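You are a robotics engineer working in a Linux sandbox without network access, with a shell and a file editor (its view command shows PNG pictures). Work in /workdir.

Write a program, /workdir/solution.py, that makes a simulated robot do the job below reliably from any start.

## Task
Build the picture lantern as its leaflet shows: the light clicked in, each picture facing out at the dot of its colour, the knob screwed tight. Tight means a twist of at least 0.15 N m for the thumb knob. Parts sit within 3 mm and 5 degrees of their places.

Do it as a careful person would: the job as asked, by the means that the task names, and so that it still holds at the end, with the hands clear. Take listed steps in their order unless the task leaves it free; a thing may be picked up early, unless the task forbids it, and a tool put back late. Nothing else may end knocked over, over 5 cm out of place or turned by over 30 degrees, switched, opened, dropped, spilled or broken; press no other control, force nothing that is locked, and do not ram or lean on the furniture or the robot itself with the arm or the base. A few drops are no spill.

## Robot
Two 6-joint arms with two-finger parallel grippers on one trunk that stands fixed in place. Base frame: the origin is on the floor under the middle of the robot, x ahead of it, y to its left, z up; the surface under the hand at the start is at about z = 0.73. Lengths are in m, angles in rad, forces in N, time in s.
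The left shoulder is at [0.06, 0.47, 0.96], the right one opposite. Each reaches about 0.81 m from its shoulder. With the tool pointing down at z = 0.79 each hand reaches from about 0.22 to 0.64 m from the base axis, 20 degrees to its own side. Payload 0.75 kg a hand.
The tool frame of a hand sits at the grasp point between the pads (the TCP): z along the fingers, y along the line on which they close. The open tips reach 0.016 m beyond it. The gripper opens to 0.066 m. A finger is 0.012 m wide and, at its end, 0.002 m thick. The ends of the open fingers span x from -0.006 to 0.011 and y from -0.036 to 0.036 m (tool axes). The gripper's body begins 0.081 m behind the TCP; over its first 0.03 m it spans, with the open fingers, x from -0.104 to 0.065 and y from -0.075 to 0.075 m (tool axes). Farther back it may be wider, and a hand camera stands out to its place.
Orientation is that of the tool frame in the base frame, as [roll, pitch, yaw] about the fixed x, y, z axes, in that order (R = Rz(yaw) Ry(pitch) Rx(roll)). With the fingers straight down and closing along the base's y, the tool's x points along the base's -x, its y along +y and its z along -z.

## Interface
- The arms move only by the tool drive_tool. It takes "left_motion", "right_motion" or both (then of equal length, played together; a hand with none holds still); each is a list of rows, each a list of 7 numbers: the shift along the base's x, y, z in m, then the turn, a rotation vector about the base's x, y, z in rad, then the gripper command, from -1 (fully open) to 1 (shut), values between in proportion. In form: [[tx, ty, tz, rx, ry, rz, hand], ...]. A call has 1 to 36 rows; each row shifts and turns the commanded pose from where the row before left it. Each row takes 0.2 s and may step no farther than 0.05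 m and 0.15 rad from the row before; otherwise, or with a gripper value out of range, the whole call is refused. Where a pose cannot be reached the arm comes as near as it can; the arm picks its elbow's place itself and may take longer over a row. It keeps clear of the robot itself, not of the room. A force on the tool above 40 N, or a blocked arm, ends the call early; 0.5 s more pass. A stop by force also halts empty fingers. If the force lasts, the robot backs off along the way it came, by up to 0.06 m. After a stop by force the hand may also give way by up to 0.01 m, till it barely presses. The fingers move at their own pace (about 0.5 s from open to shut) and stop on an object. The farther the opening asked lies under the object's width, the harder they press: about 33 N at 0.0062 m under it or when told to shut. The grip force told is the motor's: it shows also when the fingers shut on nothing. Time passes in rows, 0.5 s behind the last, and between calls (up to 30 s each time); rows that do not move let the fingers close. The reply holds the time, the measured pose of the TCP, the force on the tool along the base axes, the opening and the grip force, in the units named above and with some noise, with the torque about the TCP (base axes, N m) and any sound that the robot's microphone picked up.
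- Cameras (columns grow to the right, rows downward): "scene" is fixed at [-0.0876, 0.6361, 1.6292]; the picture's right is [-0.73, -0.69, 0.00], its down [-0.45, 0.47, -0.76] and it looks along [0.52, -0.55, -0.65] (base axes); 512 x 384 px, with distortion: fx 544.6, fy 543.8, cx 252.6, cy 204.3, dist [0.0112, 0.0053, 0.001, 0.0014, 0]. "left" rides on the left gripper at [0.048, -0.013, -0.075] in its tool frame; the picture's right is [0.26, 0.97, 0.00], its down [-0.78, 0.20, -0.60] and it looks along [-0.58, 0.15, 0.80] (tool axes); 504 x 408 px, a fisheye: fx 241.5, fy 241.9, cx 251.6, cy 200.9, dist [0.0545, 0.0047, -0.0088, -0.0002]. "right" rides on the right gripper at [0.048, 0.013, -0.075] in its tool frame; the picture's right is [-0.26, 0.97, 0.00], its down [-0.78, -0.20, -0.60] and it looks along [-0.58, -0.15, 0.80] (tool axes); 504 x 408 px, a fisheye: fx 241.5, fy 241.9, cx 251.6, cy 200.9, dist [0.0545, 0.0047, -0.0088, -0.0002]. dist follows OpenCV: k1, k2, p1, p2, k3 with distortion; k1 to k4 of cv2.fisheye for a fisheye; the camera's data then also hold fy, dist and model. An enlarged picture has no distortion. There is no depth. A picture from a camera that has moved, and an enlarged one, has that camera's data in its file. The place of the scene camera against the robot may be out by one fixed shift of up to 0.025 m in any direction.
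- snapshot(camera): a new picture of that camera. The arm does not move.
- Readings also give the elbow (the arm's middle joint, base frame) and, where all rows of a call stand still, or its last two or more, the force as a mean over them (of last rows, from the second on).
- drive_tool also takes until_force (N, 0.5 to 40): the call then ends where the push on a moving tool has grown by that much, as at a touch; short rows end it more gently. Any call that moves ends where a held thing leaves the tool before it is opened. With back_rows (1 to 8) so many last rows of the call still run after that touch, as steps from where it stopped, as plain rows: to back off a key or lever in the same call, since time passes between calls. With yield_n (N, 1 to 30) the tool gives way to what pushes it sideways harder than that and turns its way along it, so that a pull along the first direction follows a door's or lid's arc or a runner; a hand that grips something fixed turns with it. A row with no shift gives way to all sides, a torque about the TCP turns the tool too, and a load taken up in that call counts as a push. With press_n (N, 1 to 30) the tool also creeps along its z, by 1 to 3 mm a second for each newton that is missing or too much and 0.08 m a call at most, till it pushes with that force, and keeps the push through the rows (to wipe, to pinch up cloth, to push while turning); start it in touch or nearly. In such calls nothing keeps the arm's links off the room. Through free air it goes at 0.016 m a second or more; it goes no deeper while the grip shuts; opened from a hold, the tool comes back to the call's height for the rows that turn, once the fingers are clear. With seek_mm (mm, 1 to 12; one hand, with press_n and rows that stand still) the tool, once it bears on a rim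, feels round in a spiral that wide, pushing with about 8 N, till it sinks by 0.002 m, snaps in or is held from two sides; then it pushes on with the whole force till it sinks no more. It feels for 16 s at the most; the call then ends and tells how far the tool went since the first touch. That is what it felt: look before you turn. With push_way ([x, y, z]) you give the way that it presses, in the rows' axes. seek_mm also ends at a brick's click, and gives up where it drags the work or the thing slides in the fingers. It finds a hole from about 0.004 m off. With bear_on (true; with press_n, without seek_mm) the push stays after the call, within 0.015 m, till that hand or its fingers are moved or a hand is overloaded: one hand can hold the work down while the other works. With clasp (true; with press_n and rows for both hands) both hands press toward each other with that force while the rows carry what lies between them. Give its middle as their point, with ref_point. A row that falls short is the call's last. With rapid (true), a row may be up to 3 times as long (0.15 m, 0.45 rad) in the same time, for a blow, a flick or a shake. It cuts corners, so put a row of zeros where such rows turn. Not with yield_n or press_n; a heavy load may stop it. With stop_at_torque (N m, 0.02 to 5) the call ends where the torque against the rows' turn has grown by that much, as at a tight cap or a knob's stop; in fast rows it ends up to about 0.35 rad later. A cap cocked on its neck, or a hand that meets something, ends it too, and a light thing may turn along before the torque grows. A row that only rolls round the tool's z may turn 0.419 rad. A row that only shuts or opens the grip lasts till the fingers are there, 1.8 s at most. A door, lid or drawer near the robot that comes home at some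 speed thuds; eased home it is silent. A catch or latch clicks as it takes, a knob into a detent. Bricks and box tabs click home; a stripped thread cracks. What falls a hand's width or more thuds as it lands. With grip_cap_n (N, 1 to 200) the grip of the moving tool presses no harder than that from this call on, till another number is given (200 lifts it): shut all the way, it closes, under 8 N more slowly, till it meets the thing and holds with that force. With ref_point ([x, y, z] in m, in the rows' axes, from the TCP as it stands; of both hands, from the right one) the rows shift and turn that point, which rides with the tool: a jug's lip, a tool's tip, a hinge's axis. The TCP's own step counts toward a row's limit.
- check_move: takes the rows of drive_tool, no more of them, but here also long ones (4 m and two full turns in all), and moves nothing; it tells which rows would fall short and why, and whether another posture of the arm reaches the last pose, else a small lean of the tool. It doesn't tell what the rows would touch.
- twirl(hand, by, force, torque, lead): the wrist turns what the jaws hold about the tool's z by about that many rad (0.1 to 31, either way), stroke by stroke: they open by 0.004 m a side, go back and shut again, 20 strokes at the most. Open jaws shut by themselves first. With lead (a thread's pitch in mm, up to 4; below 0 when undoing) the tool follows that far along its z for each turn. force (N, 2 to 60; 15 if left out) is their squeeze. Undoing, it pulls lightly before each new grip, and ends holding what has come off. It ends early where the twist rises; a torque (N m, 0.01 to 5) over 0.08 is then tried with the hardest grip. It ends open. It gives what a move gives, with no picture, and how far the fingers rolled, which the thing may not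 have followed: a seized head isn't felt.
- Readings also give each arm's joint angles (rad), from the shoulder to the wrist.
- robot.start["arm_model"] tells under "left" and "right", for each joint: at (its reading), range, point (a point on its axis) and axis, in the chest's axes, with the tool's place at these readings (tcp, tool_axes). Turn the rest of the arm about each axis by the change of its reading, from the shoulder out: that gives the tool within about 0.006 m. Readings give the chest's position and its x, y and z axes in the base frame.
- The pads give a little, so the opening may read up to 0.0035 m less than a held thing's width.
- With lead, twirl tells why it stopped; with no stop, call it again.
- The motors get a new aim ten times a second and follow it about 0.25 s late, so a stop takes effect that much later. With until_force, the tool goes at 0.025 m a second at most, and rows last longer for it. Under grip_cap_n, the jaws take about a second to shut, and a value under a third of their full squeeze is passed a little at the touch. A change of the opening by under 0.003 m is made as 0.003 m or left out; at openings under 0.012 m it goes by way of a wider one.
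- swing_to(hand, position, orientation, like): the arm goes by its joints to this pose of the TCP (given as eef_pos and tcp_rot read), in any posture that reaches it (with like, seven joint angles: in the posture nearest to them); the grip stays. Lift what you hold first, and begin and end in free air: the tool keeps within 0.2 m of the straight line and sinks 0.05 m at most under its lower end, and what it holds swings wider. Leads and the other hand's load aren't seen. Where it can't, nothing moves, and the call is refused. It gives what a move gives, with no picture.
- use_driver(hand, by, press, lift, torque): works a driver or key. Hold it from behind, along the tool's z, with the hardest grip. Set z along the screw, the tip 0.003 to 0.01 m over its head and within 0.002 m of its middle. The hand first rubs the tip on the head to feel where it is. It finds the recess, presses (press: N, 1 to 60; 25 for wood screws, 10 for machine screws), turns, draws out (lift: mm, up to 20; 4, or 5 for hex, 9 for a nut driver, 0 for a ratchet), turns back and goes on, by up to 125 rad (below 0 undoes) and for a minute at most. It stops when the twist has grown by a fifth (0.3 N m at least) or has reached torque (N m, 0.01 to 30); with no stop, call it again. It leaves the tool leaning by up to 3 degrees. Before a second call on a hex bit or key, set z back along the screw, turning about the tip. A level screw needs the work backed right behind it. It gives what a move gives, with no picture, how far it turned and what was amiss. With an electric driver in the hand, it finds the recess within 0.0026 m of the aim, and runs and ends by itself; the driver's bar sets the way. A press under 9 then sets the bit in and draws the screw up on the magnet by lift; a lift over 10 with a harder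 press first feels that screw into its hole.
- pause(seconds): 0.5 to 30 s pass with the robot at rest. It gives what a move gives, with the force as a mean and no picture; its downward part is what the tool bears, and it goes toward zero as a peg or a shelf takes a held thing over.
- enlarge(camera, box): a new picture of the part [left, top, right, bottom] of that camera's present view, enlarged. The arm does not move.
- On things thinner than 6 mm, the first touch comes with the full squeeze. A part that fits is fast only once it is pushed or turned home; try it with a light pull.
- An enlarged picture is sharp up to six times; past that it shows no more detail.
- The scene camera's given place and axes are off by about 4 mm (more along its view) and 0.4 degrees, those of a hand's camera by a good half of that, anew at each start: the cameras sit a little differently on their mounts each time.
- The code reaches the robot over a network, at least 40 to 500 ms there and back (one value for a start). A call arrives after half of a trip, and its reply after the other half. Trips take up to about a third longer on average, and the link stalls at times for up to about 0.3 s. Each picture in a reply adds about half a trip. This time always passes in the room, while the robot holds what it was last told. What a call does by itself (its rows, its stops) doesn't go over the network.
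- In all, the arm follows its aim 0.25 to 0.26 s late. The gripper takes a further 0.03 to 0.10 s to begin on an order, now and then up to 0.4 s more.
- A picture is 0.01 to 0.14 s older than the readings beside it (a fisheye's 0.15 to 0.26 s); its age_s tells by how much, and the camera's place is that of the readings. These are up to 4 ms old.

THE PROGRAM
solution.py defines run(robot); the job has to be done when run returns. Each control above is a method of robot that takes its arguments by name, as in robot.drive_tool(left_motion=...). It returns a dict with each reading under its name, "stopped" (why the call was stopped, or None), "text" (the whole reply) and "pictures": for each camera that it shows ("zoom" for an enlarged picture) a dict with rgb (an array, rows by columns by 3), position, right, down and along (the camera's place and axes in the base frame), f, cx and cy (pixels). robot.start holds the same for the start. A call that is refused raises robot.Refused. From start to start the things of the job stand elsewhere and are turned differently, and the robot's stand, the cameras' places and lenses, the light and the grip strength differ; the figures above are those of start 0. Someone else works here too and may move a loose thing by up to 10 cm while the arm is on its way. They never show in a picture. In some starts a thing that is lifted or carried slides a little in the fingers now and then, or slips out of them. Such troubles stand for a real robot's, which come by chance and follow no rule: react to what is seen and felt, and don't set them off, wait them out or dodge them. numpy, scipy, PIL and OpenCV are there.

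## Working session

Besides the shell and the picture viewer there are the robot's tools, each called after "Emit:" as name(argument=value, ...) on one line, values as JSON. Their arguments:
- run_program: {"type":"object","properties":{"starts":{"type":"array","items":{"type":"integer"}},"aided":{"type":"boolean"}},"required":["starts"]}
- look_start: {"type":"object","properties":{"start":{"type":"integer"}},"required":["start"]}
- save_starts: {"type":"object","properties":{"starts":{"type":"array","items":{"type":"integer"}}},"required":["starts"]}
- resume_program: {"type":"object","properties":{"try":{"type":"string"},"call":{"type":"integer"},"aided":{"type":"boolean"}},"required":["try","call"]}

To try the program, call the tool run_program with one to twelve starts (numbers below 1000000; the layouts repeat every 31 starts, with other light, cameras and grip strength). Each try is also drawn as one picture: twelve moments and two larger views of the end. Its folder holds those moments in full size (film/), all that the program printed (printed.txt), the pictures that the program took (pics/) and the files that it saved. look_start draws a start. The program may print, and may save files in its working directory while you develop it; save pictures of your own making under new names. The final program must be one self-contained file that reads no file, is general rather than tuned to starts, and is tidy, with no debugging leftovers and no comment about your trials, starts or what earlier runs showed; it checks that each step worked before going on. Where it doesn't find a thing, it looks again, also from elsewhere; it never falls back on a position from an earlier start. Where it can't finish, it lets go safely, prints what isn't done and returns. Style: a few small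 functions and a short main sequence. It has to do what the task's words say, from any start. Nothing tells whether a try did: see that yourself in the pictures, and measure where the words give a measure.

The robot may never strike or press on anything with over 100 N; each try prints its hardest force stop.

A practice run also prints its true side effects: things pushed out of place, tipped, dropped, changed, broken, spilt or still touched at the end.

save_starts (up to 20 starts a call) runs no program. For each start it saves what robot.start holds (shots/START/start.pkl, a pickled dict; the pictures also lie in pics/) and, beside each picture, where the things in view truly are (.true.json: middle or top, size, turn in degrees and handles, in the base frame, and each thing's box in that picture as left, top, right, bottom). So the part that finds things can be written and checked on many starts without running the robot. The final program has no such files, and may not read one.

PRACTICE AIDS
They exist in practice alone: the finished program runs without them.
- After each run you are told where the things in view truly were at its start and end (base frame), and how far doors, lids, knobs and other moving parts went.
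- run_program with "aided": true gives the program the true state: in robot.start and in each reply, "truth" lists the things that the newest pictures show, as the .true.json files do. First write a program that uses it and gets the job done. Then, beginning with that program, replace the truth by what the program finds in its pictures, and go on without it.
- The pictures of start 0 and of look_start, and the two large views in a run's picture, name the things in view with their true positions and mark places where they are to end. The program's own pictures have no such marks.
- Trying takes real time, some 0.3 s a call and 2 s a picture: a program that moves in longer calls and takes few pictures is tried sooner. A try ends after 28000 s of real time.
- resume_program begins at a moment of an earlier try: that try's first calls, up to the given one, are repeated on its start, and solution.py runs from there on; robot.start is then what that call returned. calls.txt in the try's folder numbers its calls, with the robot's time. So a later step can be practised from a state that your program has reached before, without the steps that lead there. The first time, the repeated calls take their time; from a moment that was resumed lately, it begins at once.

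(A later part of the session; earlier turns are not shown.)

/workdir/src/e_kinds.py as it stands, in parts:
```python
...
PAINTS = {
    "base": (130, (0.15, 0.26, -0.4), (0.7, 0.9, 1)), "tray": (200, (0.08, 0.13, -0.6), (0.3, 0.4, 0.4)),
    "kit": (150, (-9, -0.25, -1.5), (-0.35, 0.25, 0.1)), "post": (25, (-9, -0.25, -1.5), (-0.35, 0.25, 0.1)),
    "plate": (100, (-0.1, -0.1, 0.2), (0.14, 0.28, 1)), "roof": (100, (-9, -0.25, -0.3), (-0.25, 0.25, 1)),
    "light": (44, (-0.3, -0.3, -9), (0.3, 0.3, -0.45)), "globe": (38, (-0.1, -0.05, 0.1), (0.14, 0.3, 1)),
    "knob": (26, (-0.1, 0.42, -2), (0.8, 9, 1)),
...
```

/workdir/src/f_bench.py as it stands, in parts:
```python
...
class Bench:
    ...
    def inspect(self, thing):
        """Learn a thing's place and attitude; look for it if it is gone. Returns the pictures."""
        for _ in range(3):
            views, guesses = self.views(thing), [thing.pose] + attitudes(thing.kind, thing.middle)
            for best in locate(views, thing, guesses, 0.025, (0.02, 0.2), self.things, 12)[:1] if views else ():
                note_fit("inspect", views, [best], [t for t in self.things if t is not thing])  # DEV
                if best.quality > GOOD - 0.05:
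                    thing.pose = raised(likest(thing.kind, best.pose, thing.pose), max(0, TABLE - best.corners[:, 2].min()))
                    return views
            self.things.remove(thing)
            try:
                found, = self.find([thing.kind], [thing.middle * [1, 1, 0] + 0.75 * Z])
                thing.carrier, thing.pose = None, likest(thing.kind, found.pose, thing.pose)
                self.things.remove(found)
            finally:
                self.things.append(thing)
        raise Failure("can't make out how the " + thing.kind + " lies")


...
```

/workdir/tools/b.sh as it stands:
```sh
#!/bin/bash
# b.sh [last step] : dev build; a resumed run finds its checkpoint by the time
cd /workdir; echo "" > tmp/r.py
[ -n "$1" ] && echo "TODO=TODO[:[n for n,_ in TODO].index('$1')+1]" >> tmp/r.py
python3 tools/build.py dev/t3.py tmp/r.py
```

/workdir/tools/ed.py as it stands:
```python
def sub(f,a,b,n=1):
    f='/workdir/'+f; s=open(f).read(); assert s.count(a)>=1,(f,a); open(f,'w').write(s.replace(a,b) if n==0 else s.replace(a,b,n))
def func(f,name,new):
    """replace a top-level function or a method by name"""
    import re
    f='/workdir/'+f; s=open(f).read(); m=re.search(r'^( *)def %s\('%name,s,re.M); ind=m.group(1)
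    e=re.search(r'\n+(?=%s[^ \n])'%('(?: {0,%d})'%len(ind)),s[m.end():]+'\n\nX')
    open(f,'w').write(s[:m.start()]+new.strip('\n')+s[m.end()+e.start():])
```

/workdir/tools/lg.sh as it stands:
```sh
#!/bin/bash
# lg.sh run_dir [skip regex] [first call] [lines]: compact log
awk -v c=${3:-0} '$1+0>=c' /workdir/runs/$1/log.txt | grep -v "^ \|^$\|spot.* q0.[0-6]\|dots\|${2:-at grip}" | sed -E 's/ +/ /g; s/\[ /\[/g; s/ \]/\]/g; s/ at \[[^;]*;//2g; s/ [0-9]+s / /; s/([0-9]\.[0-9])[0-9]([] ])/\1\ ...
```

```bash
cd /workdir && ls runs; grep -l -i "left the tool\|slip\|lost\|thud" runs/*/calls.txt runs/*/log.txt 2>/dev/null | head -20; nproc; free -g
```

```text
001_start0
003_start0
004_start0
005_start0
005_start1
005_start2
005_start3
006_start1
007_start0
007_start1
007_start2
008_start0
008_start14
008_start17
008_start4
008_start5
008_start8
009_start14
009_start4
009_start8
010_start0
010_start8
011_start0
011_start8
012_start0
012_start8
013_start0
013_start8
014_start3
014_start8
015_start8
016_start8
017_start0
017_start1
017_start15
018_start0
019_start0
019_start1
019_start15
019_start8
020_start15
020_start8
021_start15
021_start8
022_start15
023_start15
024_start15
025_start15
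025_start8
026_start15
027_start15
028_start15
029_start15
030_start15
031_start15
032_start15
033_start15
034_start15
035_start0
035_start8
036_start8
runs/013_start8/log.txt
runs/019_start0/log.txt
runs/019_start15/log.txt
runs/019_start8/log.txt
runs/026_start15/log.txt
runs/028_start15/log.txt
runs/031_start15/log.txt
runs/032_start15/log.txt
runs/033_start15/log.txt
runs/034_start15/log.txt
runs/035_start8/log.txt
2
               total        used        free      shared  buff/cache   available
Mem:               3           0           3           0           0           3
Swap:              0           0           0
```

```bash
cd /workdir && grep -h "RETRY" runs/01[3-9]*/log.txt runs/02[01]*/log.txt runs/035*/log.txt | cut -c1-160 | head -30; for r in 019_start15 019_start0 019_start8 019_start1 017_start15; do echo == $r; grep "RETRY\|leaves\|left the" runs/$r/log.txt | cut -c1-200 | head; done
```

```text
514 1033s RETRY lost sight of the panel
518 1040s RETRY the base isn't where it was
522 1046s RETRY the base isn't where it was
79 147s RETRY the views of the base don't agree
336 589s RETRY the post isn't where it was
343 601s RETRY the post isn't where it was
350 612s RETRY the post isn't where it was
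524 945s RETRY lost sight of the panel
530 954s RETRY the panel isn't where it was
536 962s RETRY the panel isn't where it was
160 260s RETRY can't reach the light
482 721s RETRY lost sight of the panel
488 728s RETRY the panel isn't where it was
494 734s RETRY the panel isn't where it was
1313 2366s RETRY Failure("the knob doesn't get tight") 
615 870s RETRY Failure('lost sight of the panel') 
640 918s RETRY KeyError('panel') Traceback (most recent call last):
662 962s RETRY KeyError('panel') Traceback (most recent call last):
684 1007s RETRY KeyError('panel') Traceback (most recent call last):
706 1053s RETRY KeyError('panel') Traceback (most recent call last):
== 019_start15
524 945s RETRY lost sight of the panel
530 954s RETRY the panel isn't where it was
536 962s RETRY the panel isn't where it was
== 019_start0
514 1033s RETRY lost sight of the panel
518 1040s RETRY the base isn't where it was
522 1046s RETRY the base isn't where it was
== 019_start8
160 260s RETRY can't reach the light
482 721s RETRY lost sight of the panel
488 728s RETRY the panel isn't where it was
494 734s RETRY the panel isn't where it was
== 019_start1
79 147s RETRY the views of the base don't agree
336 589s RETRY the post isn't where it was
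343 601s RETRY the post isn't where it was
350 612s RETRY the post isn't where it was
== 017_start15
```

```bash
cd /workdir && bash tools/lg.sh 019_start15 "at grip" 490 40; sed -n '505,530p' runs/019_start15/calls.txt | cut -c1-220; ls runs/019_start15
```

```text
490 refit [490] panel q0.6 at [573.1 255.6 776.1] tilt 0.9 yaw 170.5; [0.3 -1.1 -0.8 -5.0 0.2 -3.7]
493 refit [493] base q0.8 at [291.7 31.7 730.4] tilt 0.6 yaw 8.6; [0.7 1.2 -1.1 14.6 9.8 1.3]
496 refit [496] panel q0.9 at [285.7 77.8 865.7] tilt 2.4 yaw 96.7; [0.1 -0.2 0.4 10.1 30.1 -34.7]
498 obs panel q0.8 at [285.1 78. 862.6] tilt 2.7 yaw 97.3; base q0.8 post q0.8 post q0.7 post q0.8 post q0.7 mis [-2.8 -1.9 1.4]
504 obs panel q0.8 at [283.7 76.2 848.3] tilt 0.9 yaw 99.3; base q0.8 post q0.8 post q0.7 post q0.8 post q0.8 mis [-2.8 -2.1 1.5]
504 align [0.8 0.3 91.4 9.5 2.4 10.5]
510 obs panel q0.8 at [283.4 75.9 849.3] tilt 0.7 yaw 99.1; base q0.8 post q0.8 post q0.7 post q0.8 post q0.8 mis [-2.7 -2.0 1.3]
510 align [0.5 0.8 92.6 7.8 5.4 6.3]
511 sink [-1.2 -1.8 88.4 -1. 9.3 1.6]
512 rubbed [0.6 1.8 87.2 13.2 1.4 2.0]
513 sink [-1.4 -3.9 85.5 -8.2 8.5 -0.6]
514 rubbed [5.2 3.1 80.5 17.9 -16.5 -2.8]
515 sink [1.1 -2.5 54.9 0.5 -7.1 -0.3]
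516 sink [1.9 -1.0 26.5 -0.9 -12.1 -4.3]
517 sink [-4.7 -0.2 12.5 -3.2 10.2 -4.8]
518 rubbed [1.0 0.4 12.2 -3.4 -12.7 -8.1]
520 obs panel q0.6 at [283.3 76.9 769.5] tilt 0.7 yaw 97.9; base q0.8 post q0.8 post q0.0 post q0.8 post q0.5 mis [-3.5 -2.3 1.1]
520 seated? [1.6 -0.2 13. 0.5 -9.0 -16.3]
524 obs panel q0.2 at [283.3 75.7 848.5] tilt 0.1 yaw 98.7; base q0.8 post q0.8 post q-0.0 post q0.8 post q0.8 mis [-3.1 -2.2 2.1]
524 RETRY lost sight of the panel
528 refit [528] base q0.7 at [291.8 31.9 730.5] tilt 0.5 yaw 8.8; [1.4 1.6 -0.6 -1.9 3.0 -2.3]
530 refit [530] panel q0.4 at [284.1 78.2 861.5] tilt 0.8 yaw 99.1; [-0.4 -0.3 -0.2 -2.1 3.3 -1.3]
530 RETRY the panel isn't where it was
534 refit [534] base q0.7 at [292. 31.6 730.3] tilt 0.7 yaw 8.7; [0.1 -0.3 -0.2 -3.4 2.6 -0.4]
536 refit [536] panel q0.4 at [289.1 75.2 863.6] tilt 0.5 yaw 98.6; [-0.4 -0.4 -0.2 -1.8 1.4 -5.4]
536 RETRY the panel isn't where it was
540 refit [540] base q0.7 at [292.1 31.6 730.4] tilt 0.6 yaw 8.7; [0.1 -0. 0.0 0.5 -0.1 -0.3]
542 refit [542] panel q0.3 at [285.9 82. 861.5] tilt 0.5 yaw 98.2; [0.0 -0.3 -0.0 -0.9 -4.9 -6.7]
542 Traceback (most recent call last):
505 894.8 s drive_tool
506 896.1 s drive_tool
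507 897.5 s drive_tool
508 898.7 s drive_tool
509 899.1 s enlarge
510 899.6 s enlarge
511 902.0 s drive_tool
512 910.1 s drive_tool
513 911.8 s drive_tool
514 919.9 s drive_tool
515 923.0 s drive_tool
516 925.9 s drive_tool
517 928.8 s drive_tool
518 936.9 s drive_tool
519 937.3 s snapshot
520 937.9 s enlarge
521 943.8 s drive_tool
522 945.1 s drive_tool
523 945.5 s enlarge
524 946.1 s enlarge
525 948.6 s drive_tool
526 950.0 s drive_tool
527 951.7 s drive_tool
528 952.1 s enlarge
529 954.2 s drive_tool
530 954.6 s enlarge
calls.txt
ck.txt
ck_base.pkl
ck_cal.pkl
ck_click.pkl
ck_drag.pkl
ck_find.pkl
ck_globe.pkl
ck_post0.pkl
ck_post1.pkl
ck_post2.pkl
ck_post3.pkl
droop.txt
film
film.png
log.txt
moves.txt
o
pics
printed.txt
solution.py
v
```

```bash
cd /workdir && grep -h "RETRY" runs/*/log.txt | grep -v "isn't where\|lost sight\|KeyError" | cut -c1-200 | sort | uniq | head -30; cat dev/util.py | head -80
```

```text
1313 2366s RETRY Failure("the knob doesn't get tight") 
160 260s RETRY can't reach the light
595 1052s RETRY can't watch the seat
597 1058s RETRY can't watch the seat
599 1062s RETRY can't watch the seat
666 1175s RETRY can't find the roof
79 147s RETRY the views of the base don't agree
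812 1364s RETRY the panel doesn't go in
import pickle,time,os
np.set_printoptions(precision=2,suppress=True,linewidth=200)
_L=[]; _N=[0,0.0]
def log(*a):
    if not _L: _L.append(open('log.txt','w'))
    print('%d %.0fs'%tuple(_N),*[round(float(x),3) if isinstance(x,(float,np.floating)) else x for x in a],file=_L[0],flush=True)
class Spy:
    def __init__(s,r): s.r=r; s.start=r.start; s.truth={}
    def __getattr__(s,n):
        if n.startswith('__') or n=='r': raise AttributeError(n)
        f=getattr(s.r,n)
        if n=='Refused': return f
        def g(**k):
            _N[0]+=1; out=f(**k); _N[1]=out.get('t',_N[1])
            if 'truth' in out and 'pictures' in out and out['pictures']: s.truth=out['truth']
            if out.get('stopped'): log('STOPPED',out['stopped'])
            return out
        return g
    def __getstate__(s): return {'start':None,'truth':{}}
    def __setstate__(s,d): s.__dict__.update(d)
def note_picture(arm,v):
    v.n=_N[0]; os.makedirs('v',exist_ok=True)
    d={k:x for k,x in v.__dict__.items() if k not in('smooth','blockers','rgb','arm','fields')}
    d.update(png=cv2.imencode('.png',v.rgb[...,::-1].astype(np.uint8))[1],tool=v.blockers[0].pose,armname=arm.name,grey=arm.grey)
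    pickle.dump(d,open('v/%04d.pkl'%v.n,'wb'))
_F=[0]
def note_fit(tag,views,things,others,*more):
    if more and more[-1] is False: return
    os.makedirs('o',exist_ok=True); ims=[]; _F[0]+=1
    for v in views:
        im=np.zeros((504,504,3),np.uint8); im[:v.rgb.shape[0]]=v.rgb[...,::-1]
        for t in things:
            for u in v.project(carry(t.pose,outline(v,t,others)[0])): cv2.circle(im,tuple(np.round(u).astype(int).tolist()),0,(0,0,255),-1)
        ims.append(im)
    name='o/%04d_%s_%s_%d'%(views[-1].n,tag,things[0].kind,_F[0])
    cv2.imwrite(name+'.png',np.hstack(ims))
    pickle.dump(dict(views=[(v.n,v.pose) for v in views],things=[(t.kind,t.pose) for t in things],others=[(t.kind,t.pose) for t in others if t not in things]),open(name+'.pkl','wb'))
    log(tag,[v.n for v in views],*['%s q%.2f at %s tilt %.1f yaw %.1f;'%(t.kind,getattr(t,'quality',0),(t.pose[:3,3]*1e3).round(1),tilt(t.pose)/DEG,bearing(t.pose[:3,0])/DEG) for t in things],*more)
def note_travel(arm,goal):
    with open('droop.txt','a') as f: print(arm.name,_N[0],*arm.q.round(4),*arm.droop.round(4),*(between(goal,arm.pose)*1e3).round(1),file=f)
def note_move(arm):
    r=arm.reply; n=arm.name
    with open('moves.txt','a') as f: print(n,_N[0],*arm.inverse(arm.aim).round(5),*arm.inverse(arm.read).round(5),*r[n+'_ft_force'],*r[n+'_moment'],arm.width,r[n+'_finger_force'],file=f)
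    for k in r:
        if 'sound' in k or 'hear' in k: log('SOUND',r[k])
class _P(pickle.Pickler):
    def persistent_id(s,o):
        if isinstance(o,type) and o.__name__ in('Arm','Thing','Shape','View','Bench','Lantern') : return 'c'+o.__name__
        if isinstance(o,Spy): return 'r'
        if isinstance(o,Shape):
            for k,v in SHAPES.items():
                if v is o: return 's'+k
class _U(pickle.Unpickler):
    def persistent_load(s,k): return s.robot if k=='r' else globals()[k[1:]] if k[0]=='c' else SHAPES[k[1:]]
def save(name,bench):
    for t in bench.things: t.__dict__.pop('views',None)
    for a in bench.arms: a.reply={k:v for k,v in a.reply.items() if k!='pictures'}; a.lens.fields={}
    _P(open('ck_%s.pkl'%name,'wb')).dump((_N[0],bench)); log('CHECKPOINT',name,_N[0])
    with open('ck.txt','a') as f: print(name,_N[0],_N[1],file=f)
def restore(robot,f):
    u=_U(open(f,'rb')); u.robot=robot; _N[0],bench=u.load(); return bench
def steps(robot,todo):
    """todo: list of (name, function(bench)); resume: (run dir, name of the last step done)"""
    import traceback
    robot=Spy(robot); resume=None
    if robot.start['t']>1:
        import glob
        L=[(abs(float(l.split()[2])-robot.start['t']),-int(f.split('/')[3][:3]),f.split('/')[3],l.split()[0]) for f in glob.glob('/workdir/runs/*/ck.txt') for l in open(f)]
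        resume=min(L)[2:]; print('resume',min(L))
    if resume:
        bench=restore(robot,'/workdir/runs/%s/ck_%s.pkl'%resume); todo=todo[[n for n,_ in todo].index(resume[1])+1:]
    else: bench=Bench(robot)
    for name,f in todo:
        try: f(bench)
        except Exception as e:
            log(traceback.format_exc()); print('FAILED in',name,repr(e)); return
        save(name,bench)
    print('done')
def named(bench,kind): return [t for t in bench.things if t.kind==kind]
```

```bash
cd /workdir && python3 - <<'E'
import sys; sys.path.insert(0,'tools')
from ed import *
sub('src/f_bench.py','''            self.things.remove(thing)
            try:
''','''            if thing.kind not in PAINTS:
                break
            self.things.remove(thing)
            try:
''')
E
bash tools/b.sh && timeout 500 python3 tools/mock.py 8 2>&1 | tail -5
```

```text
start 8: done
   calls 608 pics 226 t 1108 cpu 11
```

Emit:
run_program(starts=[8,15,4,17], aided=true)

```text
start 8: the program ran to its end; ended at 1979 s after 1308 calls; force stops 0; side effects: none; picture: runs/037_start8/film.png
truly, at the start (base frame, m): lantern base middle [0.534, 0.051, 0.743], turned -19.0 degrees; corner post middle [0.49, 0.375, 0.79], turned -90.0 degrees; corner post middle [0.49, 0.315, 0.79], turned -90.0 degrees; corner post middle [0.49, 0.255, 0.79], turned -90.0 degrees; corner post middle [0.49, 0.195, 0.79], turned -90.0 degrees; blue picture panel middle [0.633, 0.345, 0.779], turned -90.0 degrees; orange picture panel middle [0.56, 0.345, 0.779], turned -90.0 degrees; green picture panel middle [0.56, 0.225, 0.779], turned -90.0 degrees; purple picture panel middle [0.633, 0.225, 0.779], turned -90.0 degrees; light globe middle [0.415, -0.083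, 0.751], turned 59.0 degrees; ceiling plate middle [0.561, -0.196, 0.772], turned 87.0 degrees; lantern roof middle [0.662, -0.401, 0.762], turned -30.0 degrees; light module middle [0.49, -0.335, 0.752], turned 180.0 degrees; thumb knob middle [0.434, -0.174, 0.746], turned 79.0 degrees; lantern wall board middle [0.56, 0.285, 0.738], turned -90.0 degrees; lantern roof board middle [0.56, -0.245, 0.738], turned -90.0 degrees
truly, at the end (base frame, m): lantern base middle [0.29, 0.038, 0.743], turned -18.0 degrees; corner post middle [0.348, 0.067, 0.799], turned -108.0 degrees; corner post middle [0.319, -0.021, 0.799], turned -108.0 degrees; corner post middle [0.232, 0.008, 0.799], turned 162.0 degrees; corner post middle [0.26, 0.095, 0.799], turned -108.0 degrees; blue picture panel middle [0.276, -0.007, 0.8], turned -18.0 degrees; orange picture panel middle [0.333, 0.024, 0.8], turned 72.0 degrees; green picture panel middle [0.304, 0.081, 0.8], turned 162.0 degrees; purple picture panel middle [0.246, 0.052, 0.8], turned -108.0 degrees; light globe middle [0.29, 0.038, 0.791], turned 85.0 degrees; ceiling plate middle [0.29, 0.037, 0.871], turned 162.0 degrees; lantern roof middle [0.29, 0.038, 0.871], turned 70.0 degrees; light module middle [0.29, 0.038, 0.76], turned -121.0 degrees; thumb knob middle [0.29, 0.037, 0.897], turned 41.0 degrees; lantern wall board middle [0.545, 0.308, 0.738], turned -94.0 degrees; lantern roof board middle [0.56, -0.245, 0.738], turned -90.0 degrees
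done

start 15: the program ran to its end; ended at 893 s after 431 calls; force stops 0; side effects: none; picture: runs/037_start15/film.png
truly, at the start (base frame, m): lantern base middle [0.59, 0.029, 0.743], turned -82.0 degrees; corner post middle [0.501, 0.371, 0.79], turned -95.0 degrees; corner post middle [0.496, 0.311, 0.79], turned -95.0 degrees; corner post middle [0.491, 0.252, 0.79], turned -95.0 degrees; corner post middle [0.487, 0.192, 0.79], turned -95.0 degrees; blue picture panel middle [0.641, 0.33, 0.779], turned -95.0 degrees; orange picture panel middle [0.569, 0.336, 0.779], turned -95.0 degrees; green picture panel middle [0.559, 0.216, 0.779], turned -95.0 degrees; purple picture panel middle [0.631, 0.21, 0.779], turned -95.0 degrees; light globe middle [0.423, -0.035, 0.751], turned 161.0 degrees; ceiling plate middle [0.556, -0.176, 0.772], turned 141.0 degrees; lantern roof middle [0.611, -0.362, 0.764], turned -149.0 degrees; light module middle [0.49, -0.335, 0.752], turned 180.0 degrees; thumb knob middle [0.422, -0.235, 0.739], turned 12.0 degrees; lantern roof board middle [0.56, -0.245, 0.738], turned -90.0 degrees; lantern wall board middle [0.564, 0.276, 0.738], turned -95.0 degrees
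truly, at the end (base frame, m): lantern base middle [0.299, 0.027, 0.743], turned -82.0 degrees; corner post middle [0.501, 0.371, 0.79], turned -95.0 degrees; corner post middle [0.496, 0.311, 0.79], turned -95.0 degrees; corner post middle [0.491, 0.252, 0.79], turned -95.0 degrees; corner post middle [0.487, 0.192, 0.79], turned -95.0 degrees; blue picture panel middle [0.641, 0.33, 0.779], turned -95.0 degrees; orange picture panel middle [0.569, 0.336, 0.779], turned -95.0 degrees; green picture panel middle [0.559, 0.216, 0.779], turned -95.0 degrees; purple picture panel middle [0.631, 0.21, 0.779], turned -95.0 degrees; light globe middle [0.299, 0.026, 0.791], turned 127.0 degrees; ceiling plate middle [0.556, -0.176, 0.772], turned 141.0 degrees; lantern roof middle [0.611, -0.362, 0.764], turned -149.0 degrees; light module middle [0.299, 0.027, 0.761], turned -126.0 degrees; thumb knob middle [0.422, -0.235, 0.739], turned 12.0 degrees; lantern wall board middle [0.564, 0.276, 0.738], turned -95.0 degrees; lantern roof board middle [0.56, -0.245, 0.738], turned -90.0 degrees
trouble: the globe isn't where it was
trouble: can't get hold of the rack
trouble: can't get hold of the rack
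trouble: can't get hold of the rack
trouble: can't get hold of the rack
trouble: can't get hold of the rack
FAILED in drag Failure('gave up')

start 4: the program ran to its end; ended at 819 s after 379 calls; force stops 0; side effects: none; picture: runs/037_start4/film.png
truly, at the start (base frame, m): lantern base middle [0.52, 0.032, 0.743], turned 4.0 degrees; corner post middle [0.484, 0.367, 0.79], turned -88.0 degrees; corner post middle [0.486, 0.307, 0.79], turned -88.0 degrees; corner post middle [0.489, 0.247, 0.79], turned -88.0 degrees; corner post middle [0.491, 0.187, 0.79], turned -88.0 degrees; blue picture panel middle [0.628, 0.342, 0.779], turned -88.0 degrees; orange picture panel middle [0.555, 0.34, 0.779], turned -88.0 degrees; green picture panel middle [0.56, 0.22, 0.779], turned -88.0 degrees; purple picture panel middle [0.632, 0.223, 0.779], turned -88.0 degrees; light globe middle [0.32, -0.051, 0.75], turned 73.0 degrees; ceiling plate middle [0.594, -0.161, 0.772], turned -89.0 degrees; lantern roof middle [0.646, -0.368, 0.764], turned -104.0 degrees; light module middle [0.449, -0.414, 0.747], turned 171.0 degrees; thumb knob middle [0.494, -0.181, 0.756], turned -123.0 degrees; lantern roof board middle [0.556, -0.237, 0.738], turned -89.0 degrees
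truly, at the end (base frame, m): lantern base middle [0.293, 0.033, 0.743], turned 5.0 degrees; corner post middle [0.484, 0.367, 0.79], turned -88.0 degrees; corner post middle [0.486, 0.307, 0.79], turned -88.0 degrees; corner post middle [0.489, 0.247, 0.79], turned -88.0 degrees; corner post middle [0.491, 0.187, 0.79], turned -88.0 degrees; blue picture panel middle [0.628, 0.342, 0.779], turned -88.0 degrees; orange picture panel middle [0.555, 0.34, 0.779], turned -88.0 degrees; green picture panel middle [0.56, 0.22, 0.779], turned -88.0 degrees; purple picture panel middle [0.632, 0.223, 0.779], turned -88.0 degrees; light globe middle [0.292, 0.032, 0.791], turned -147.0 degrees; ceiling plate middle [0.594, -0.161, 0.772], turned -89.0 degrees; lantern roof middle [0.646, -0.368, 0.764], turned -104.0 degrees; light module middle [0.293, 0.033, 0.761], turned -137.0 degrees; thumb knob middle [0.494, -0.181, 0.756], turned -123.0 degrees; lantern wall board middle [0.558, 0.28, 0.738], turned -88.0 degrees; lantern roof board middle [0.556, -0.237, 0.738], turned -89.0 degrees
trouble: the globe isn't where it was
trouble: can't make out how the globe lies
trouble: can't get hold of the rack
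trouble: can't get hold of the rack
trouble: can't get hold of the rack
trouble: can't get hold of the rack
trouble: can't get hold of the rack
FAILED in drag Failure('gave up')

start 17: the program ran to its end; ended at 2070 s after 1137 calls; force stops 0; side effects: none; picture: runs/037_start17/film.png
truly, at the start (base frame, m): lantern base middle [0.607, 0.08, 0.743], turned 18.0 degrees; corner post middle [0.54, 0.425, 0.79], turned -90.0 degrees; corner post middle [0.54, 0.365, 0.79], turned -90.0 degrees; corner post middle [0.54, 0.305, 0.79], turned -90.0 degrees; corner post middle [0.54, 0.245, 0.79], turned -90.0 degrees; blue picture panel middle [0.682, 0.395, 0.779], turned -90.0 degrees; orange picture panel middle [0.61, 0.395, 0.779], turned -90.0 degrees; green picture panel middle [0.61, 0.275, 0.779], turned -90.0 degrees; purple picture panel middle [0.682, 0.275, 0.779], turned -90.0 degrees; light globe middle [0.518, -0.136, 0.768], turned 176.0 degrees; ceiling plate middle [0.684, -0.135, 0.772], turned 88.0 degrees; lantern roof middle [0.652, -0.37, 0.759], turned -113.0 degrees; light module middle [0.496, -0.361, 0.747], turned 75.0 degrees; thumb knob middle [0.484, -0.076, 0.746], turned 17.0 degrees; lantern wall board middle [0.61, 0.335, 0.738], turned -90.0 degrees; lantern roof board middle [0.61, -0.195, 0.738], turned -90.0 degrees
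truly, at the end (base frame, m): lantern base middle [0.285, 0.026, 0.743], turned 18.0 degrees; corner post middle [0.343, -0.004, 0.799], turned -162.0 degrees; corner post middle [0.255, -0.032, 0.799], turned -162.0 degrees; corner post middle [0.227, 0.055, 0.799], turned -162.0 degrees; corner post middle [0.315, 0.083, 0.799], turned -162.0 degrees; blue picture panel middle [0.298, -0.018, 0.8], turned 17.0 degrees; orange picture panel middle [0.329, 0.04, 0.8], turned 107.0 degrees; green picture panel middle [0.27, 0.069, 0.8], turned -163.0 degrees; purple picture panel middle [0.241, 0.012, 0.8], turned -73.0 degrees; light globe middle [0.285, 0.026, 0.791], turned -150.0 degrees; ceiling plate middle [0.285, 0.026, 0.871], turned -163.0 degrees; lantern roof middle [0.285, 0.026, 0.871], turned 18.0 degrees; light module middle [0.285, 0.026, 0.761], turned 128.0 degrees; thumb knob middle [0.285, 0.026, 0.897], turned 74.0 degrees; lantern wall board middle [0.597, 0.336, 0.738], turned -86.0 degrees; yellow t-shirt middle [0.484, -0.678, 0.768], its own corners (two of the hem, then the upper outer ends) [[0.469, -0.698, 0.735], [0.477, -0.647, 0.736], [0.448, -0.594, 0.735], [0.535, -0.724, 0.735]], the middle of its top edge [0.48, -0.652, 0.804], 18% lying open
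done
```

```bash
cd /workdir; ls runs | tail -4; for r in runs/037*; do echo == $r; grep "RETRY\|STOPPED" $r/log.txt | cut -c1-150 | head -12; tail -1 $r/ck.txt; done
```

```text
037_start15
037_start17
037_start4
037_start8
== runs/037_start15
327 654s RETRY Failure("the globe isn't where it was") 
390 772s RETRY Failure("can't get hold of the rack") 
401 803s RETRY Failure("can't get hold of the rack") 
410 829s RETRY Failure("can't get hold of the rack") 
418 853s RETRY Failure("can't get hold of the rack") 
426 876s RETRY Failure("can't get hold of the rack") 
globe 390 772.5
== runs/037_start17
away 1137 2069.4
== runs/037_start4
236 478s RETRY Failure("the globe isn't where it was") 
274 575s RETRY Failure("can't make out how the globe lies") 
338 699s RETRY Failure("can't get hold of the rack") 
349 730s RETRY Failure("can't get hold of the rack") 
358 755s RETRY Failure("can't get hold of the rack") 
366 779s RETRY Failure("can't get hold of the rack") 
374 803s RETRY Failure("can't get hold of the rack") 
globe 338 698.9
== runs/037_start8
1240 1899s STOPPED stopped in row 15 (right hand): the held thing left the tool; the commanded pose is now the measured one
away 1308 1978.8
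```

```bash
cd /workdir; bash tools/lg.sh 037_start15 "at grip" 305 50; grep "rack parts" runs/037*/log.txt
```

```text
305 obs at [294.1 27.1 752.4] tilt 1.1 yaw 52.2; base q0.9 mis [4.6 1.2 3.8] [(0.98)]
305 released [0.3 -0.0 6.1 21.6 -13.5 2.1]
311 press 4 [0.7 1.9 5.4] False
312 press 7 [0.7 1.0 4.4] False
313 SOUND snap
313 press 10 [-0.1 1.0 1.1] True
317 obs at [293.7 26.6 748.1] tilt 1.4 yaw 53.1; base q0.9 mis [4.6 0.8 4.6] [(0.98)]
317 released [0.1 0.0 1.5 11.8 -28.1 0.6]
317 CHECKPOINT click 317
323 inspect [320, 323] at [335.9 -178.2 728.3] tilt 1.8 yaw 1.1;
323 plan globe right 0.026 1.823 0.398
327 refit [327] at [339.4 -165.6 733.5] tilt 1.5 yaw -72.8; [3.5 12.5 2.8 1.3 -5. 1.1]
327 RETRY Failure("the globe isn't where it was") 
336 inspect [333, 336] kit q0.9 at [553.9 276.9 728.5] tilt 0.1 yaw -4.3;
336 rack parts [(0.88), (0.82), (0.83), (0.82), (0.94), (0.92), (0.9), (0.89)]
342 inspect [339, 342] at [330.9 -172.9 748.8] tilt 40.3 yaw -0.0;
345 spot [345] at [348.9 -35.6 732.2] tilt 89.8 yaw 124.1; 0.177 0.0 True
346 spot [346] at [394.1 -155.2 730.3] tilt 2.3 yaw 1.0; 0.992 0.8 True
352 inspect [349, 352] at [394.9 -154.7 728.1] tilt 1.3 yaw -0.2;
352 plan globe right 0.024 1.287 0.398
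356 refit [356] at [394.7 -154.6 732.2] tilt 0.6 yaw -57.9; [-0.1 0.0 1.7 4.0 -13.4 -11.6]
358 refit [358] at [394.7 -154.4 731.9] tilt 0.0 yaw -57.5; [0.0 0.2 -0.2 8.0 -5.5 -10.1]
361 shut 37.4 31.9 [-0.6 0.4 -0.5 4.3 4.1 8.7]
364 refit [364] at [395.7 -152.3 772.6] tilt 1.8 yaw -56.6; [0.1 0.1 -1.1 9.4 -16.4 -3.1]
367 refit [367] base q0.9 at [289.6 27.5 727.5] tilt 0.4 yaw 8.1; [-4. 1.2 -5.0 8.5 5.7 0.6]
370 refit [370] at [291.7 25.7 805.1] tilt 0.7 yaw -36.4; [0.0 0.0 0.2 9.6 -14.4 8.8]
372 obs at [291.8 25.7 804.6] tilt 0.2 yaw -37.1; base q0.9 mis [2.7 -0.3 5.2] [(0.94)]
375 obs at [293.9 24.6 788.4] tilt 0.7 yaw -36.4; base q0.9 mis [2.2 -0.8 4.3] [(0.93)]
375 align [1.3 -1.2 -3.3 -11.3 -3.7 7.9] change [-0.1 0.5 1.0 -0.5 6.7 8.3]
375 enter 8.687 [1.3 -1.2 -11.3 -3.7]
376 enter 6.698 [1.1 -1.2 -11.7 -1.8]
377 enter 3.914 [0.9 -0.9 -13.6 -2.3]
378 enter 3.6 [-0.2 3.6 5.4 2.8]
379 enter 2.574 [-0.9 1.3 -3.4 5.7]
380 enter 0.1 [-0.7 0.6 -3.4 5.7]
381 enter -2.519 [-0.5 -0.1 -4.3 5.3]
383 sink [0.2 0.4 0.7 -4.9 -0.1 -2.5]
385 obs at [294.1 26.6 772.4] tilt 0.4 yaw -35.7; base q0.9 mis [1.3 -0.5 4.5] [(0.93)]
385 seated? [0.5 0.0 0.6 -6.9 -2.2 -0.1]
390 obs at [293.5 25.8 772.3] tilt 0.4 yaw -35.7; base q0.9 mis [1.3 -1.2 4.8] [(0.97)]
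390 released [-0.0 -0.5 0.4 -7.2 -1.1 -0.3]
390 CHECKPOINT globe 390
390 RETRY Failure("can't get hold of the rack") 
401 inspect [398, 401] kit q0.9 at [553.5 277.7 728.6] tilt 0.3 yaw -4.2;
401 rack parts [(0.85), (0.82), (0.84), (0.83), (0.93), (0.92), (0.89), (0.93)]
401 RETRY Failure("can't get hold of the rack") 
410 inspect [407, 410] kit q0.9 at [553.4 276.9 728.7] tilt 0.2 yaw -4.3;
410 rack parts [(0.86), (0.81), (0.85), (0.84), (0.93), (0.93), (0.89), (0.91)]
410 RETRY Failure("can't get hold of the rack") 
418 inspect [415, 418] kit q0.9 at [553.6 277.1 728.5] tilt 0.2 yaw -4.3;
runs/037_start15/log.txt:136 314s rack parts [np.float64(0.9), np.float64(0.84), np.float64(0.85), np.float64(0.84), np.float64(0.94), np.float64(0.94), np.float64(0.92), np.float64(0.93)]
runs/037_start15/log.txt:336 677s rack parts [np.float64(0.88), np.float64(0.82), np.float64(0.83), np.float64(0.82), np.float64(0.94), np.float64(0.92), np.float64(0.9), np.float64(0.89)]
runs/037_start15/log.txt:401 803s rack parts [np.float64(0.85), np.float64(0.82), np.float64(0.84), np.float64(0.83), np.float64(0.93), np.float64(0.92), np.float64(0.89), np.float64(0.93)]
runs/037_start15/log.txt:410 829s rack parts [np.float64(0.86), np.float64(0.81), np.float64(0.85), np.float64(0.84), np.float64(0.93), np.float64(0.93), np.float64(0.89), np.float64(0.91)]
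runs/037_start15/log.txt:418 853s rack parts [np.float64(0.87), np.float64(0.83), np.float64(0.82), np.float64(0.83), np.float64(0.93), np.float64(0.92), np.float64(0.9), np.float64(0.9)]
runs/037_start15/log.txt:426 876s rack parts [np.float64(0.84), np.float64(0.81), np.float64(0.83), np.float64(0.82), np.float64(0.93), np.float64(0.93), np.float64(0.89), np.float64(0.92)]
runs/037_start17/log.txt:67 157s rack parts [np.float64(0.8), np.float64(0.81), np.float64(0.83), np.float64(0.82), np.float64(0.93), np.float64(0.93), np.float64(0.91), np.float64(0.95)]
runs/037_start17/log.txt:287 534s rack parts [np.float64(0.89), np.float64(0.85), np.float64(0.77), np.float64(0.83), np.float64(0.96), np.float64(0.96), np.float64(0.93), np.float64(0.94)]
runs/037_start17/log.txt:695 1184s rack parts [np.float64(0.89)]
runs/037_start4/log.txt:64 158s rack parts [np.float64(0.75), np.float64(0.79), np.float64(0.77), np.float64(0.75), np.float64(0.9), np.float64(0.87), np.float64(0.87), np.float64(0.87)]
runs/037_start4/log.txt:245 501s rack parts [np.float64(0.81), np.float64(0.76), np.float64(0.75), np.float64(0.75), np.float64(0.91), np.float64(0.91), np.float64(0.88), np.float64(0.9)]
runs/037_start4/log.txt:282 593s rack parts [np.float64(0.8), np.float64(0.77), np.float64(0.76), np.float64(0.8), np.float64(0.91), np.float64(0.92), np.float64(0.85), np.float64(0.9)]
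runs/037_start4/log.txt:349 730s rack parts [np.float64(0.83), np.float64(0.78), np.float64(0.77), np.float64(0.77), np.float64(0.93), np.float64(0.92), np.float64(0.89), np.float64(0.91)]
runs/037_start4/log.txt:358 755s rack parts [np.float64(0.81), np.float64(0.75), np.float64(0.73), np.float64(0.74), np.float64(0.91), np.float64(0.89), np.float64(0.89), np.float64(0.84)]
runs/037_start4/log.txt:366 779s rack parts [np.float64(0.83), np.float64(0.77), np.float64(0.76), np.float64(0.76), np.float64(0.92), np.float64(0.91), np.float64(0.89), np.float64(0.88)]
runs/037_start4/log.txt:374 803s rack parts [np.float64(0.86), np.float64(0.78), np.float64(0.77), np.float64(0.75), np.float64(0.92), np.float64(0.91), np.float64(0.88), np.float64(0.88)]
runs/037_start8/log.txt:70 151s rack parts [np.float64(0.89), np.float64(0.85), np.float64(0.85), np.float64(0.85), np.float64(0.95), np.float64(0.95), np.float64(0.93), np.float64(0.92)]
runs/037_start8/log.txt:301 470s rack parts [np.float64(0.72), np.float64(0.75), np.float64(0.77), np.float64(0.68), np.float64(0.88), np.float64(0.85), np.float64(0.94), np.float64(0.87)]
runs/037_start8/log.txt:722 1016s rack parts [np.float64(0.76)]
```

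```bash
cd /workdir && bash tools/lg.sh 037_start4 "at grip\|enter\|sink" 195 50
```

```text
196 obs at [295.2 30.7 781.8] tilt 0.8 yaw 169.9; base q0.9 mis [2.8 0.1 1.0] [(0.95)]
199 obs at [298. 31.4 770.] tilt 0.3 yaw 170.2; base q0.9 mis [3.6 0.6 1.0] [(0.96)]
199 align [-1.1 -0.6 1.2 -10.2 0.2 8.4] change [0.0 0.1 -0. -5.5 -4.0 6.0]
210 obs at [296.1 31.1 752.7] tilt 1.1 yaw 169.8; base q0.9 mis [3.4 1.2 1.3] [(0.98)]
210 seated? [0.6 -0.0 7.6 -22.3 -20.7 3.5]
215 obs at [296.6 30.3 752.] tilt 1.6 yaw 169.8; base q0.9 mis [3.4 0.2 0.9] [(0.98)]
215 released [0.1 -0.5 7.5 -36.4 -2.7 2.]
220 press 4 [0.5 0.5 5.7] False
221 press 7 [0.3 -0.1 5.1] False
222 SOUND snap
222 press 10 [0.2 -0.7 1.6] True
226 obs at [296.5 30.4 746.6] tilt 1.5 yaw 170.0; base q0.9 mis [3.5 0.6 2.] [(0.98)]
226 released [-0.0 -0.3 1.6 -30.8 5.5 5.4]
226 CHECKPOINT click 226
232 inspect [229, 232] at [268.7 -178.9 726.2] tilt 3.5 yaw -175.8;
232 plan globe right 0.049 3.503 0.785
236 refit [236] at [258.8 -184.1 728.] tilt 3.5 yaw 103.2; [-9.9 -5.2 -3.1 0.2 -0.3 0.0]
236 RETRY Failure("the globe isn't where it was") 
245 inspect [242, 245] kit q0.8 at [561.5 275.1 728.4] tilt 0.4 yaw 1.3;
245 rack parts [(0.81), (0.76), (0.75), (0.75), (0.91), (0.91), (0.88), (0.9)]
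251 inspect [248, 251] at [298.4 -151.2 767.3] tilt 89.0 yaw -99.6;
254 spot [254] at [257.7 -267.7 730.3] tilt 1.1 yaw -0.9; 0.992 0.816 True
260 inspect [257, 260] at [263.9 -267. 726.7] tilt 2.3 yaw -0.0;
264 spot [264] at [257.5 -268.1 729.4] tilt 1.4 yaw 0.7; 0.992 0.688 True
270 inspect [267, 270] at [264.2 -266.9 726.8] tilt 2.2 yaw -0.1;
274 spot [274] at [257.9 -268.4 729.1] tilt 1.2 yaw 1.9; 0.992 0.688 True
274 RETRY Failure("can't make out how the globe lies") 
282 inspect [279, 282] kit q0.8 at [561.6 274.8 728.3] tilt 0.6 yaw 1.3;
282 rack parts [(0.8), (0.77), (0.76), (0.8), (0.91), (0.92), (0.85), (0.9)]
288 inspect [285, 288] at [263.7 -266.6 726.3] tilt 1.8 yaw 0.3;
293 spot [293] at [257.6 -268.2 729.5] tilt 1.5 yaw 0.9; 0.992 0.672 True
299 inspect [296, 299] at [263.5 -266.9 726.2] tilt 3.6 yaw 102.0;
299 plan globe right 0.1 3.632 0.785
303 refit [303] at [260. -264.8 730.7] tilt 0.6 yaw -157.7; [-3.4 2.0 -0.4 47.9 22.6 4.2]
305 refit [305] at [260.3 -264.4 730.2] tilt 0.6 yaw -158.3; [0.2 0.3 -0.5 6.7 -7.9 -11.]
308 shut 37.2 33.2 [-0.5 0.5 0.6 -1.0 1.7 6.4]
311 refit [311] at [262.3 -263.8 768.9] tilt 1.8 yaw -157.9; [0.4 0.2 -1.0 2.6 -15.5 -3.8]
314 refit [314] base q0.9 at [294.5 31.3 729.2] tilt 0.3 yaw 4.7; [-2.1 1.3 -1.7 5.4 8.6 -0.6]
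317 refit [317] at [296.3 32.2 803.6] tilt 1.7 yaw -146.1; [0.2 0.2 0.3 11.7 -18.1 -7.7]
319 obs at [296.3 32.2 803.4] tilt 1.0 yaw -146.2; base q0.9 mis [0.7 -0.3 1.9] [(0.92)]
322 obs at [298.4 28.7 791.4] tilt 0.7 yaw -146.4; base q0.9 mis [0.3 -0.4 1.2] [(0.93)]
322 align [-0.4 2.9 0.6 -0.5 -6.0 -2.8] change [-0.2 -0.1 0.6 -2.0 -2.9 -2.7]
333 obs at [296.5 30.4 771.3] tilt 0.7 yaw -146.6; base q0.9 mis [-0.6 -0.5 1.1] [(0.93)]
333 seated? [0.4 0.1 0.7 0.4 -4.7 -7.2]
338 obs at [296.4 29.5 771.] tilt 0.6 yaw -146.3; base q0.9 mis [-1.1 -0.9 1.2] [(0.97)]
338 released [0.5 0.5 0.4 -0.3 0.5 -0.5]
338 CHECKPOINT globe 338
338 RETRY Failure("can't get hold of the rack") 
349 inspect [346, 349] kit q0.8 at [561.7 275.5 728.4] tilt 0.3 yaw 1.3;
349 rack parts [(0.83), (0.78), (0.77), (0.77), (0.93), (0.92), (0.89), (0.91)]
```

```bash
cd /workdir && cat src/c_view.py; grep "inspect.*globe\|refit.*globe" runs/037_start4/log.txt | cut -c1-110 | head -14
```

```text
# ---------------------------------------------------------------- pictures and shape fitting

class View:
    """A picture with its camera's pose and lens."""

    def __init__(self, picture):
        self.rgb = np.asarray(picture["rgb"], np.float32)
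        axes = np.c_[picture["right"], picture["down"], picture["along"]]
        self.pose = pose(picture["position"], Rotation.from_matrix(axes).as_matrix())
        self.focal = np.array([picture["f"], picture.get("fy", picture["f"])])
        self.centre = np.array([picture["cx"], picture["cy"]])
        self.dist = np.array(picture.get("dist", np.zeros(4)))
        self.fisheye = picture.get("model") == "fisheye"
        self.size = np.array(self.rgb.shape[1::-1])
        self.smooth, self.blockers, self.fields = cv2.GaussianBlur(self.rgb, (0, 0), 0.7), [], {}

    def project(self, points):
        local = (points - self.pose[:3, 3]) @ self.pose[:3, :3]
        flat, k = local[..., :2], self.dist
        if self.fisheye:
            radius = norm(flat, axis=-1, keepdims=True) + 1e-12
            angle = np.arctan2(radius, local[..., 2:]).clip(0, 1.5)
            flat = flat / radius * angle * np.polyval([*k[::-1], 1], angle ** 2)
        else:
            flat = flat / np.maximum(local[..., 2:], 1e-3)
            flat = flat * np.polyval([k[1], k[0], 1], (flat ** 2).sum(-1, keepdims=True).clip(0, 2))
        return flat * self.focal + self.centre

    def scale(self, point):
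        """Pixels per metre at this point."""
        return norm(self.project(point + 1e-4 * np.eye(3)) - self.project(point)) / 1e-4 / np.sqrt(2)

    def shows(self, points, others=()):
        """Which points are in the picture and not hidden by the fingers or other things."""
        eye, shown = self.pose[:3, 3], self.inside(self.project(points))
        sight = unit(points - eye)
        for other in (*self.blockers, *others):
            near = shown & (norm(np.cross(sight, other.middle - eye), axis=1) < other.shape.radius)
            if near.any():
                shown[near] = ~other.hides(eye, points[near])
        return shown

    def inside(self, pixels, border=3):
        return ((pixels > border) & (pixels < self.size - 1 - border)).all(-1)

    def sample(self, pixels, image=None):
        image = self.smooth if image is None else image
        return cv2.remap(image, pixels.astype(np.float32), None, cv2.INTER_LINEAR, borderMode=cv2.BORDER_REPLICATE)

    def agreement(self, points, directions, shrink, shifts=0):
        """How clearly the shrunk picture has edges of these directions at these points."""
        if shrink not in self.fields:
            image = np.sqrt(cv2.GaussianBlur(self.rgb, (0, 0), 0.5 / shrink) + 8)
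            image = cv2.warpAffine(image, np.eye(2, 3) * shrink, tuple((self.size * shrink).astype(int).tolist()))
            gx, gy = cv2.Sobel(image, -1, 1, 0) / 8, cv2.Sobel(image, -1, 0, 1) / 8
            xx, yy, xy = (gx * gx).sum(2), (gy * gy).sum(2), (gx * gy).sum(2)
            self.fields[shrink] = cv2.GaussianBlur(np.dstack([xx - yy, 2 * xy]) / (xx + yy + 0.06)[..., None], (0, 0), 0.8)
        pixels = self.project(points)
        a, b = unit(self.project(points + 1e-4 * directions) - pixels).T
        field = cv2.remap(self.fields[shrink], ((pixels[None] + shifts) * shrink).astype(np.float32), None, cv2.INTER_LINEAR)
        return (field * np.c_[b * b - a * a, -2 * a * b]).sum(2)


def find_edges(view, points, directions, reach):
    """Across each model edge: its normal and the places and strengths of the three clearest steps."""
    pixels = view.project(points)
    along = unit(view.project(points + 0.2 * MM * directions) - pixels)
    across = along[:, ::-1] * [1, -1]
    steps = np.arange(-reach - 1.5, reach + 2, 0.5)
    line = pixels[:, None] + steps[None, :, None] * across[:, None]
    profile = np.sqrt(sum(view.sample(line + k * along[:, None]) for k in (-2, -1, 0, 1, 2)) / 5 + 8)
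    slope = norm(profile[:, 2:] - profile[:, :-2], axis=2)
    left, middle, right = slope[:, :-2], slope[:, 1:-1], slope[:, 2:]
    peaks = np.where((middle > left) & (middle >= right), middle, 0)
    places = steps[2:-2] + 0.25 * (right - left) / np.maximum(2 * middle - left - right, 1e-6)
    best = np.argsort(-peaks, axis=1)[:, :3]
    places = np.take_along_axis(places, best, 1) + (pixels * across).sum(1, keepdims=True)
    return across, places, np.take_along_axis(peaks, best, 1)


def outline(view, thing, others):
    """The thing's edge points that show in the view, with their directions, in its own frame."""
    points, directions = thing.shape.seen(carry(inv(thing.pose), view.pose[:3, 3]))
    shown = view.shows(carry(thing.pose, points), [other for other in others if other is not thing])
    return points[shown], directions[shown]


def edge_terms(view, world, edges, scale):
    """Per model point: the pixels to its edge, their change per metre and a weight."""
    across, places, strengths = edges
    pixels = view.project(world)
    gaps = places - (pixels * across).sum(1, keepdims=True)
    weights = strengths / (strengths + 0.3) / (1 + (gaps / scale) ** 2)
    pick = np.arange(len(gaps)), weights.argmax(1)
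    slopes = ((view.project(world + 1e-5 * np.eye(3)[:, None]) - pixels) * across).sum(2).T / 1e-5
    return gaps[pick], slopes, weights[pick] / max(scale, 1.0) / 2


def quality(views, thing, others=(), fineness=1800, enough=0.3):
    """The share of the thing's edges that the pictures bear out."""
    hits = [0.0] * 5
    for view in views:
        points, directions = outline(view, thing, others)
        if len(points):
            shrink = round(np.clip(fineness / view.scale(thing.middle), 0.2, 1), 1)
            hits += view.agreement(carry(thing.pose, points), directions @ thing.pose[:3, :3].T, shrink)[0].tolist()
    return np.clip(np.array(hits) / enough, -1, 1).mean()


def exposure(view, thing, others=()):
    """The share of the thing's outline that isn't hidden or out of the picture."""
    return len(outline(view, thing, others)[0]) / (1 + len(thing.shape.seen(carry(inv(thing.pose), view.pose[:3, 3]))[0]))


def fit(views, things, doubts, reaches=(12, 6, 3, 2), others=()):
    """Move the bodies named in doubts (things or cameras) till the things' edges lie on those in the pictures."""
    bodies, spreads = list(doubts), np.concatenate([np.repeat(d, 6 // len(d)) for d in doubts.values()])
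    moved = np.zeros((len(bodies), 6))
    for reach in reaches:
        found = []
        for view, thing in itertools.product(views, things):
            points, directions = outline(view, thing, others)
            if len(points) > 5:
                edges = find_edges(view, carry(thing.pose, points), directions @ thing.pose[:3, :3].T, reach)
                found.append((view, thing, points, edges))
        for scale in reach * np.array([1, 0.7, 0.5, 0.4]):
            A, b = [np.diag(1 / spreads)], [-moved.ravel() / spreads]
            for view, thing, points, edges in found:
                world = carry(thing.pose, points)
                gaps, slopes, weights = edge_terms(view, world, edges, scale)
                signs = [(body is thing or body is thing.carrier) - (body is view) for body in bodies]
                rows = [sign * np.c_[slopes, np.cross(world - body.pose[:3, 3], slopes)] for sign, body in zip(signs, bodies)]
                A.append(np.hstack(rows) * weights[:, None])
                b.append(gaps * weights)
            A, b = np.concatenate(A), np.concatenate(b)
            steps = np.linalg.solve(A.T @ A, A.T @ b).reshape(-1, 6)
            moved += steps
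            for body, step in zip(bodies, steps):
                body.pose = nudged(body.pose, step)
    for thing in things:
        thing.quality = quality(views, thing, others)


def search(view, shape, guesses, span, keep, others=()):
    """The best places for the shape, shifting each guess across the line of sight."""
    eye, middle, found = view.pose[:3, 3], carry(guesses[0], shape.middle), []
    axes = np.linalg.svd([middle - eye])[2][1:]
    step = max(min(span / 12, shape.radius / 12), 1.5 / view.scale(middle))
    shrink = 1.5 / (step * view.scale(middle))
    grid = np.array(list(itertools.product(np.arange(-span, span + step / 2, step), repeat=2)))
    for T in guesses:
        points, directions = outline(view, Thing("guess", T, shape=shape), others)
        if len(points) < 10:
            continue
        stride = len(points) // 200 + 1
        points, directions = carry(T, points[::stride]), directions[::stride] @ T[:3, :3].T
        slopes = (view.project(points + 1e-4 * axes[:, None]) - view.project(points)) / 1e-4
        scores = view.agreement(points, directions, shrink, np.tensordot(grid, slopes, 1)).mean(1)
        for _ in range(2):
            best = scores.argmax()
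            found.append((scores[best], pose(grid[best] @ axes) @ T))
            scores[norm(grid - grid[best], axis=1) < 3 * step] = -1
    return [T for _, T in sorted(found, key=lambda f: -f[0])[:keep]], 1 / shrink


def locate(views, thing, guesses, span, doubt=(0.02, 0.1), others=(), keep=4):
    """Trial copies of the thing, fitted from the most promising places near the guesses."""
    others = [other for other in others if other is not thing]
    places, coarse = search(views[0], thing.shape, guesses, span, keep, others)
    trials = [Thing(thing.kind, T, shape=thing.shape) for T in places]
    for trial in trials:
        fit(views, [trial], {trial: doubt}, (int(2 * coarse) + 5, 6, 3, 2), others)

    def merit(trial):
        evidence = sum(len(outline(view, trial, others)[0]) for view in views)
        return (trial.quality + quality(views, trial, others, 4000, 0.7)) * evidence ** 0.25

    return sorted(trials, key=merit, reverse=True)
120 250s inspect [117, 120] globe q0.76 at [300.3 -48.4 750.3] tilt 89.8 yaw 64.8;
124 262s refit [124] globe q0.92 at [305.  -44.1 748.6] tilt 88.1 yaw 71.4; [  4.7    4.35  -1.66 -17.7  -24.0
126 264s refit [126] globe q0.90 at [304.1 -44.1 749. ] tilt 88.8 yaw 71.7; [-0.88 -0.02  0.33  5.31  9.63  3.
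132 273s refit [132] globe q0.95 at [304.2 -44.5 788.5] tilt 89.0 yaw 71.3; [  0.96  -0.2    0.2    7.72   1.2
136 289s refit [136] globe q0.94 at [ 271.  -178.   765.3] tilt 0.5 yaw 179.8; [-0.03  0.19 -0.14  4.25  9.51 
149 320s inspect [146, 149] globe q0.78 at [ 268.9 -178.8  725.8] tilt 3.6 yaw 3.2;
232 471s inspect [229, 232] globe q0.81 at [ 268.7 -178.9  726.2] tilt 3.5 yaw -175.8;
236 478s refit [236] globe q0.03 at [ 258.8 -184.1  728. ] tilt 3.5 yaw 103.2; [-9.93 -5.2  -3.19  0.29 -0.38 
251 522s inspect [248, 251] globe q0.12 at [ 298.4 -151.2  767.3] tilt 89.0 yaw -99.6;
260 544s inspect [257, 260] globe q0.65 at [ 263.9 -267.   726.7] tilt 2.3 yaw -0.0;
270 569s inspect [267, 270] globe q0.66 at [ 264.2 -266.9  726.8] tilt 2.2 yaw -0.1;
288 616s inspect [285, 288] globe q0.66 at [ 263.7 -266.6  726.3] tilt 1.8 yaw 0.3;
299 642s inspect [296, 299] globe q0.68 at [ 263.5 -266.9  726.2] tilt 3.6 yaw 102.0;
303 649s refit [303] globe q0.96 at [ 260.  -264.8  730.7] tilt 0.6 yaw -157.7; [-3.46  2.08 -0.49 47.95 22.6 
```

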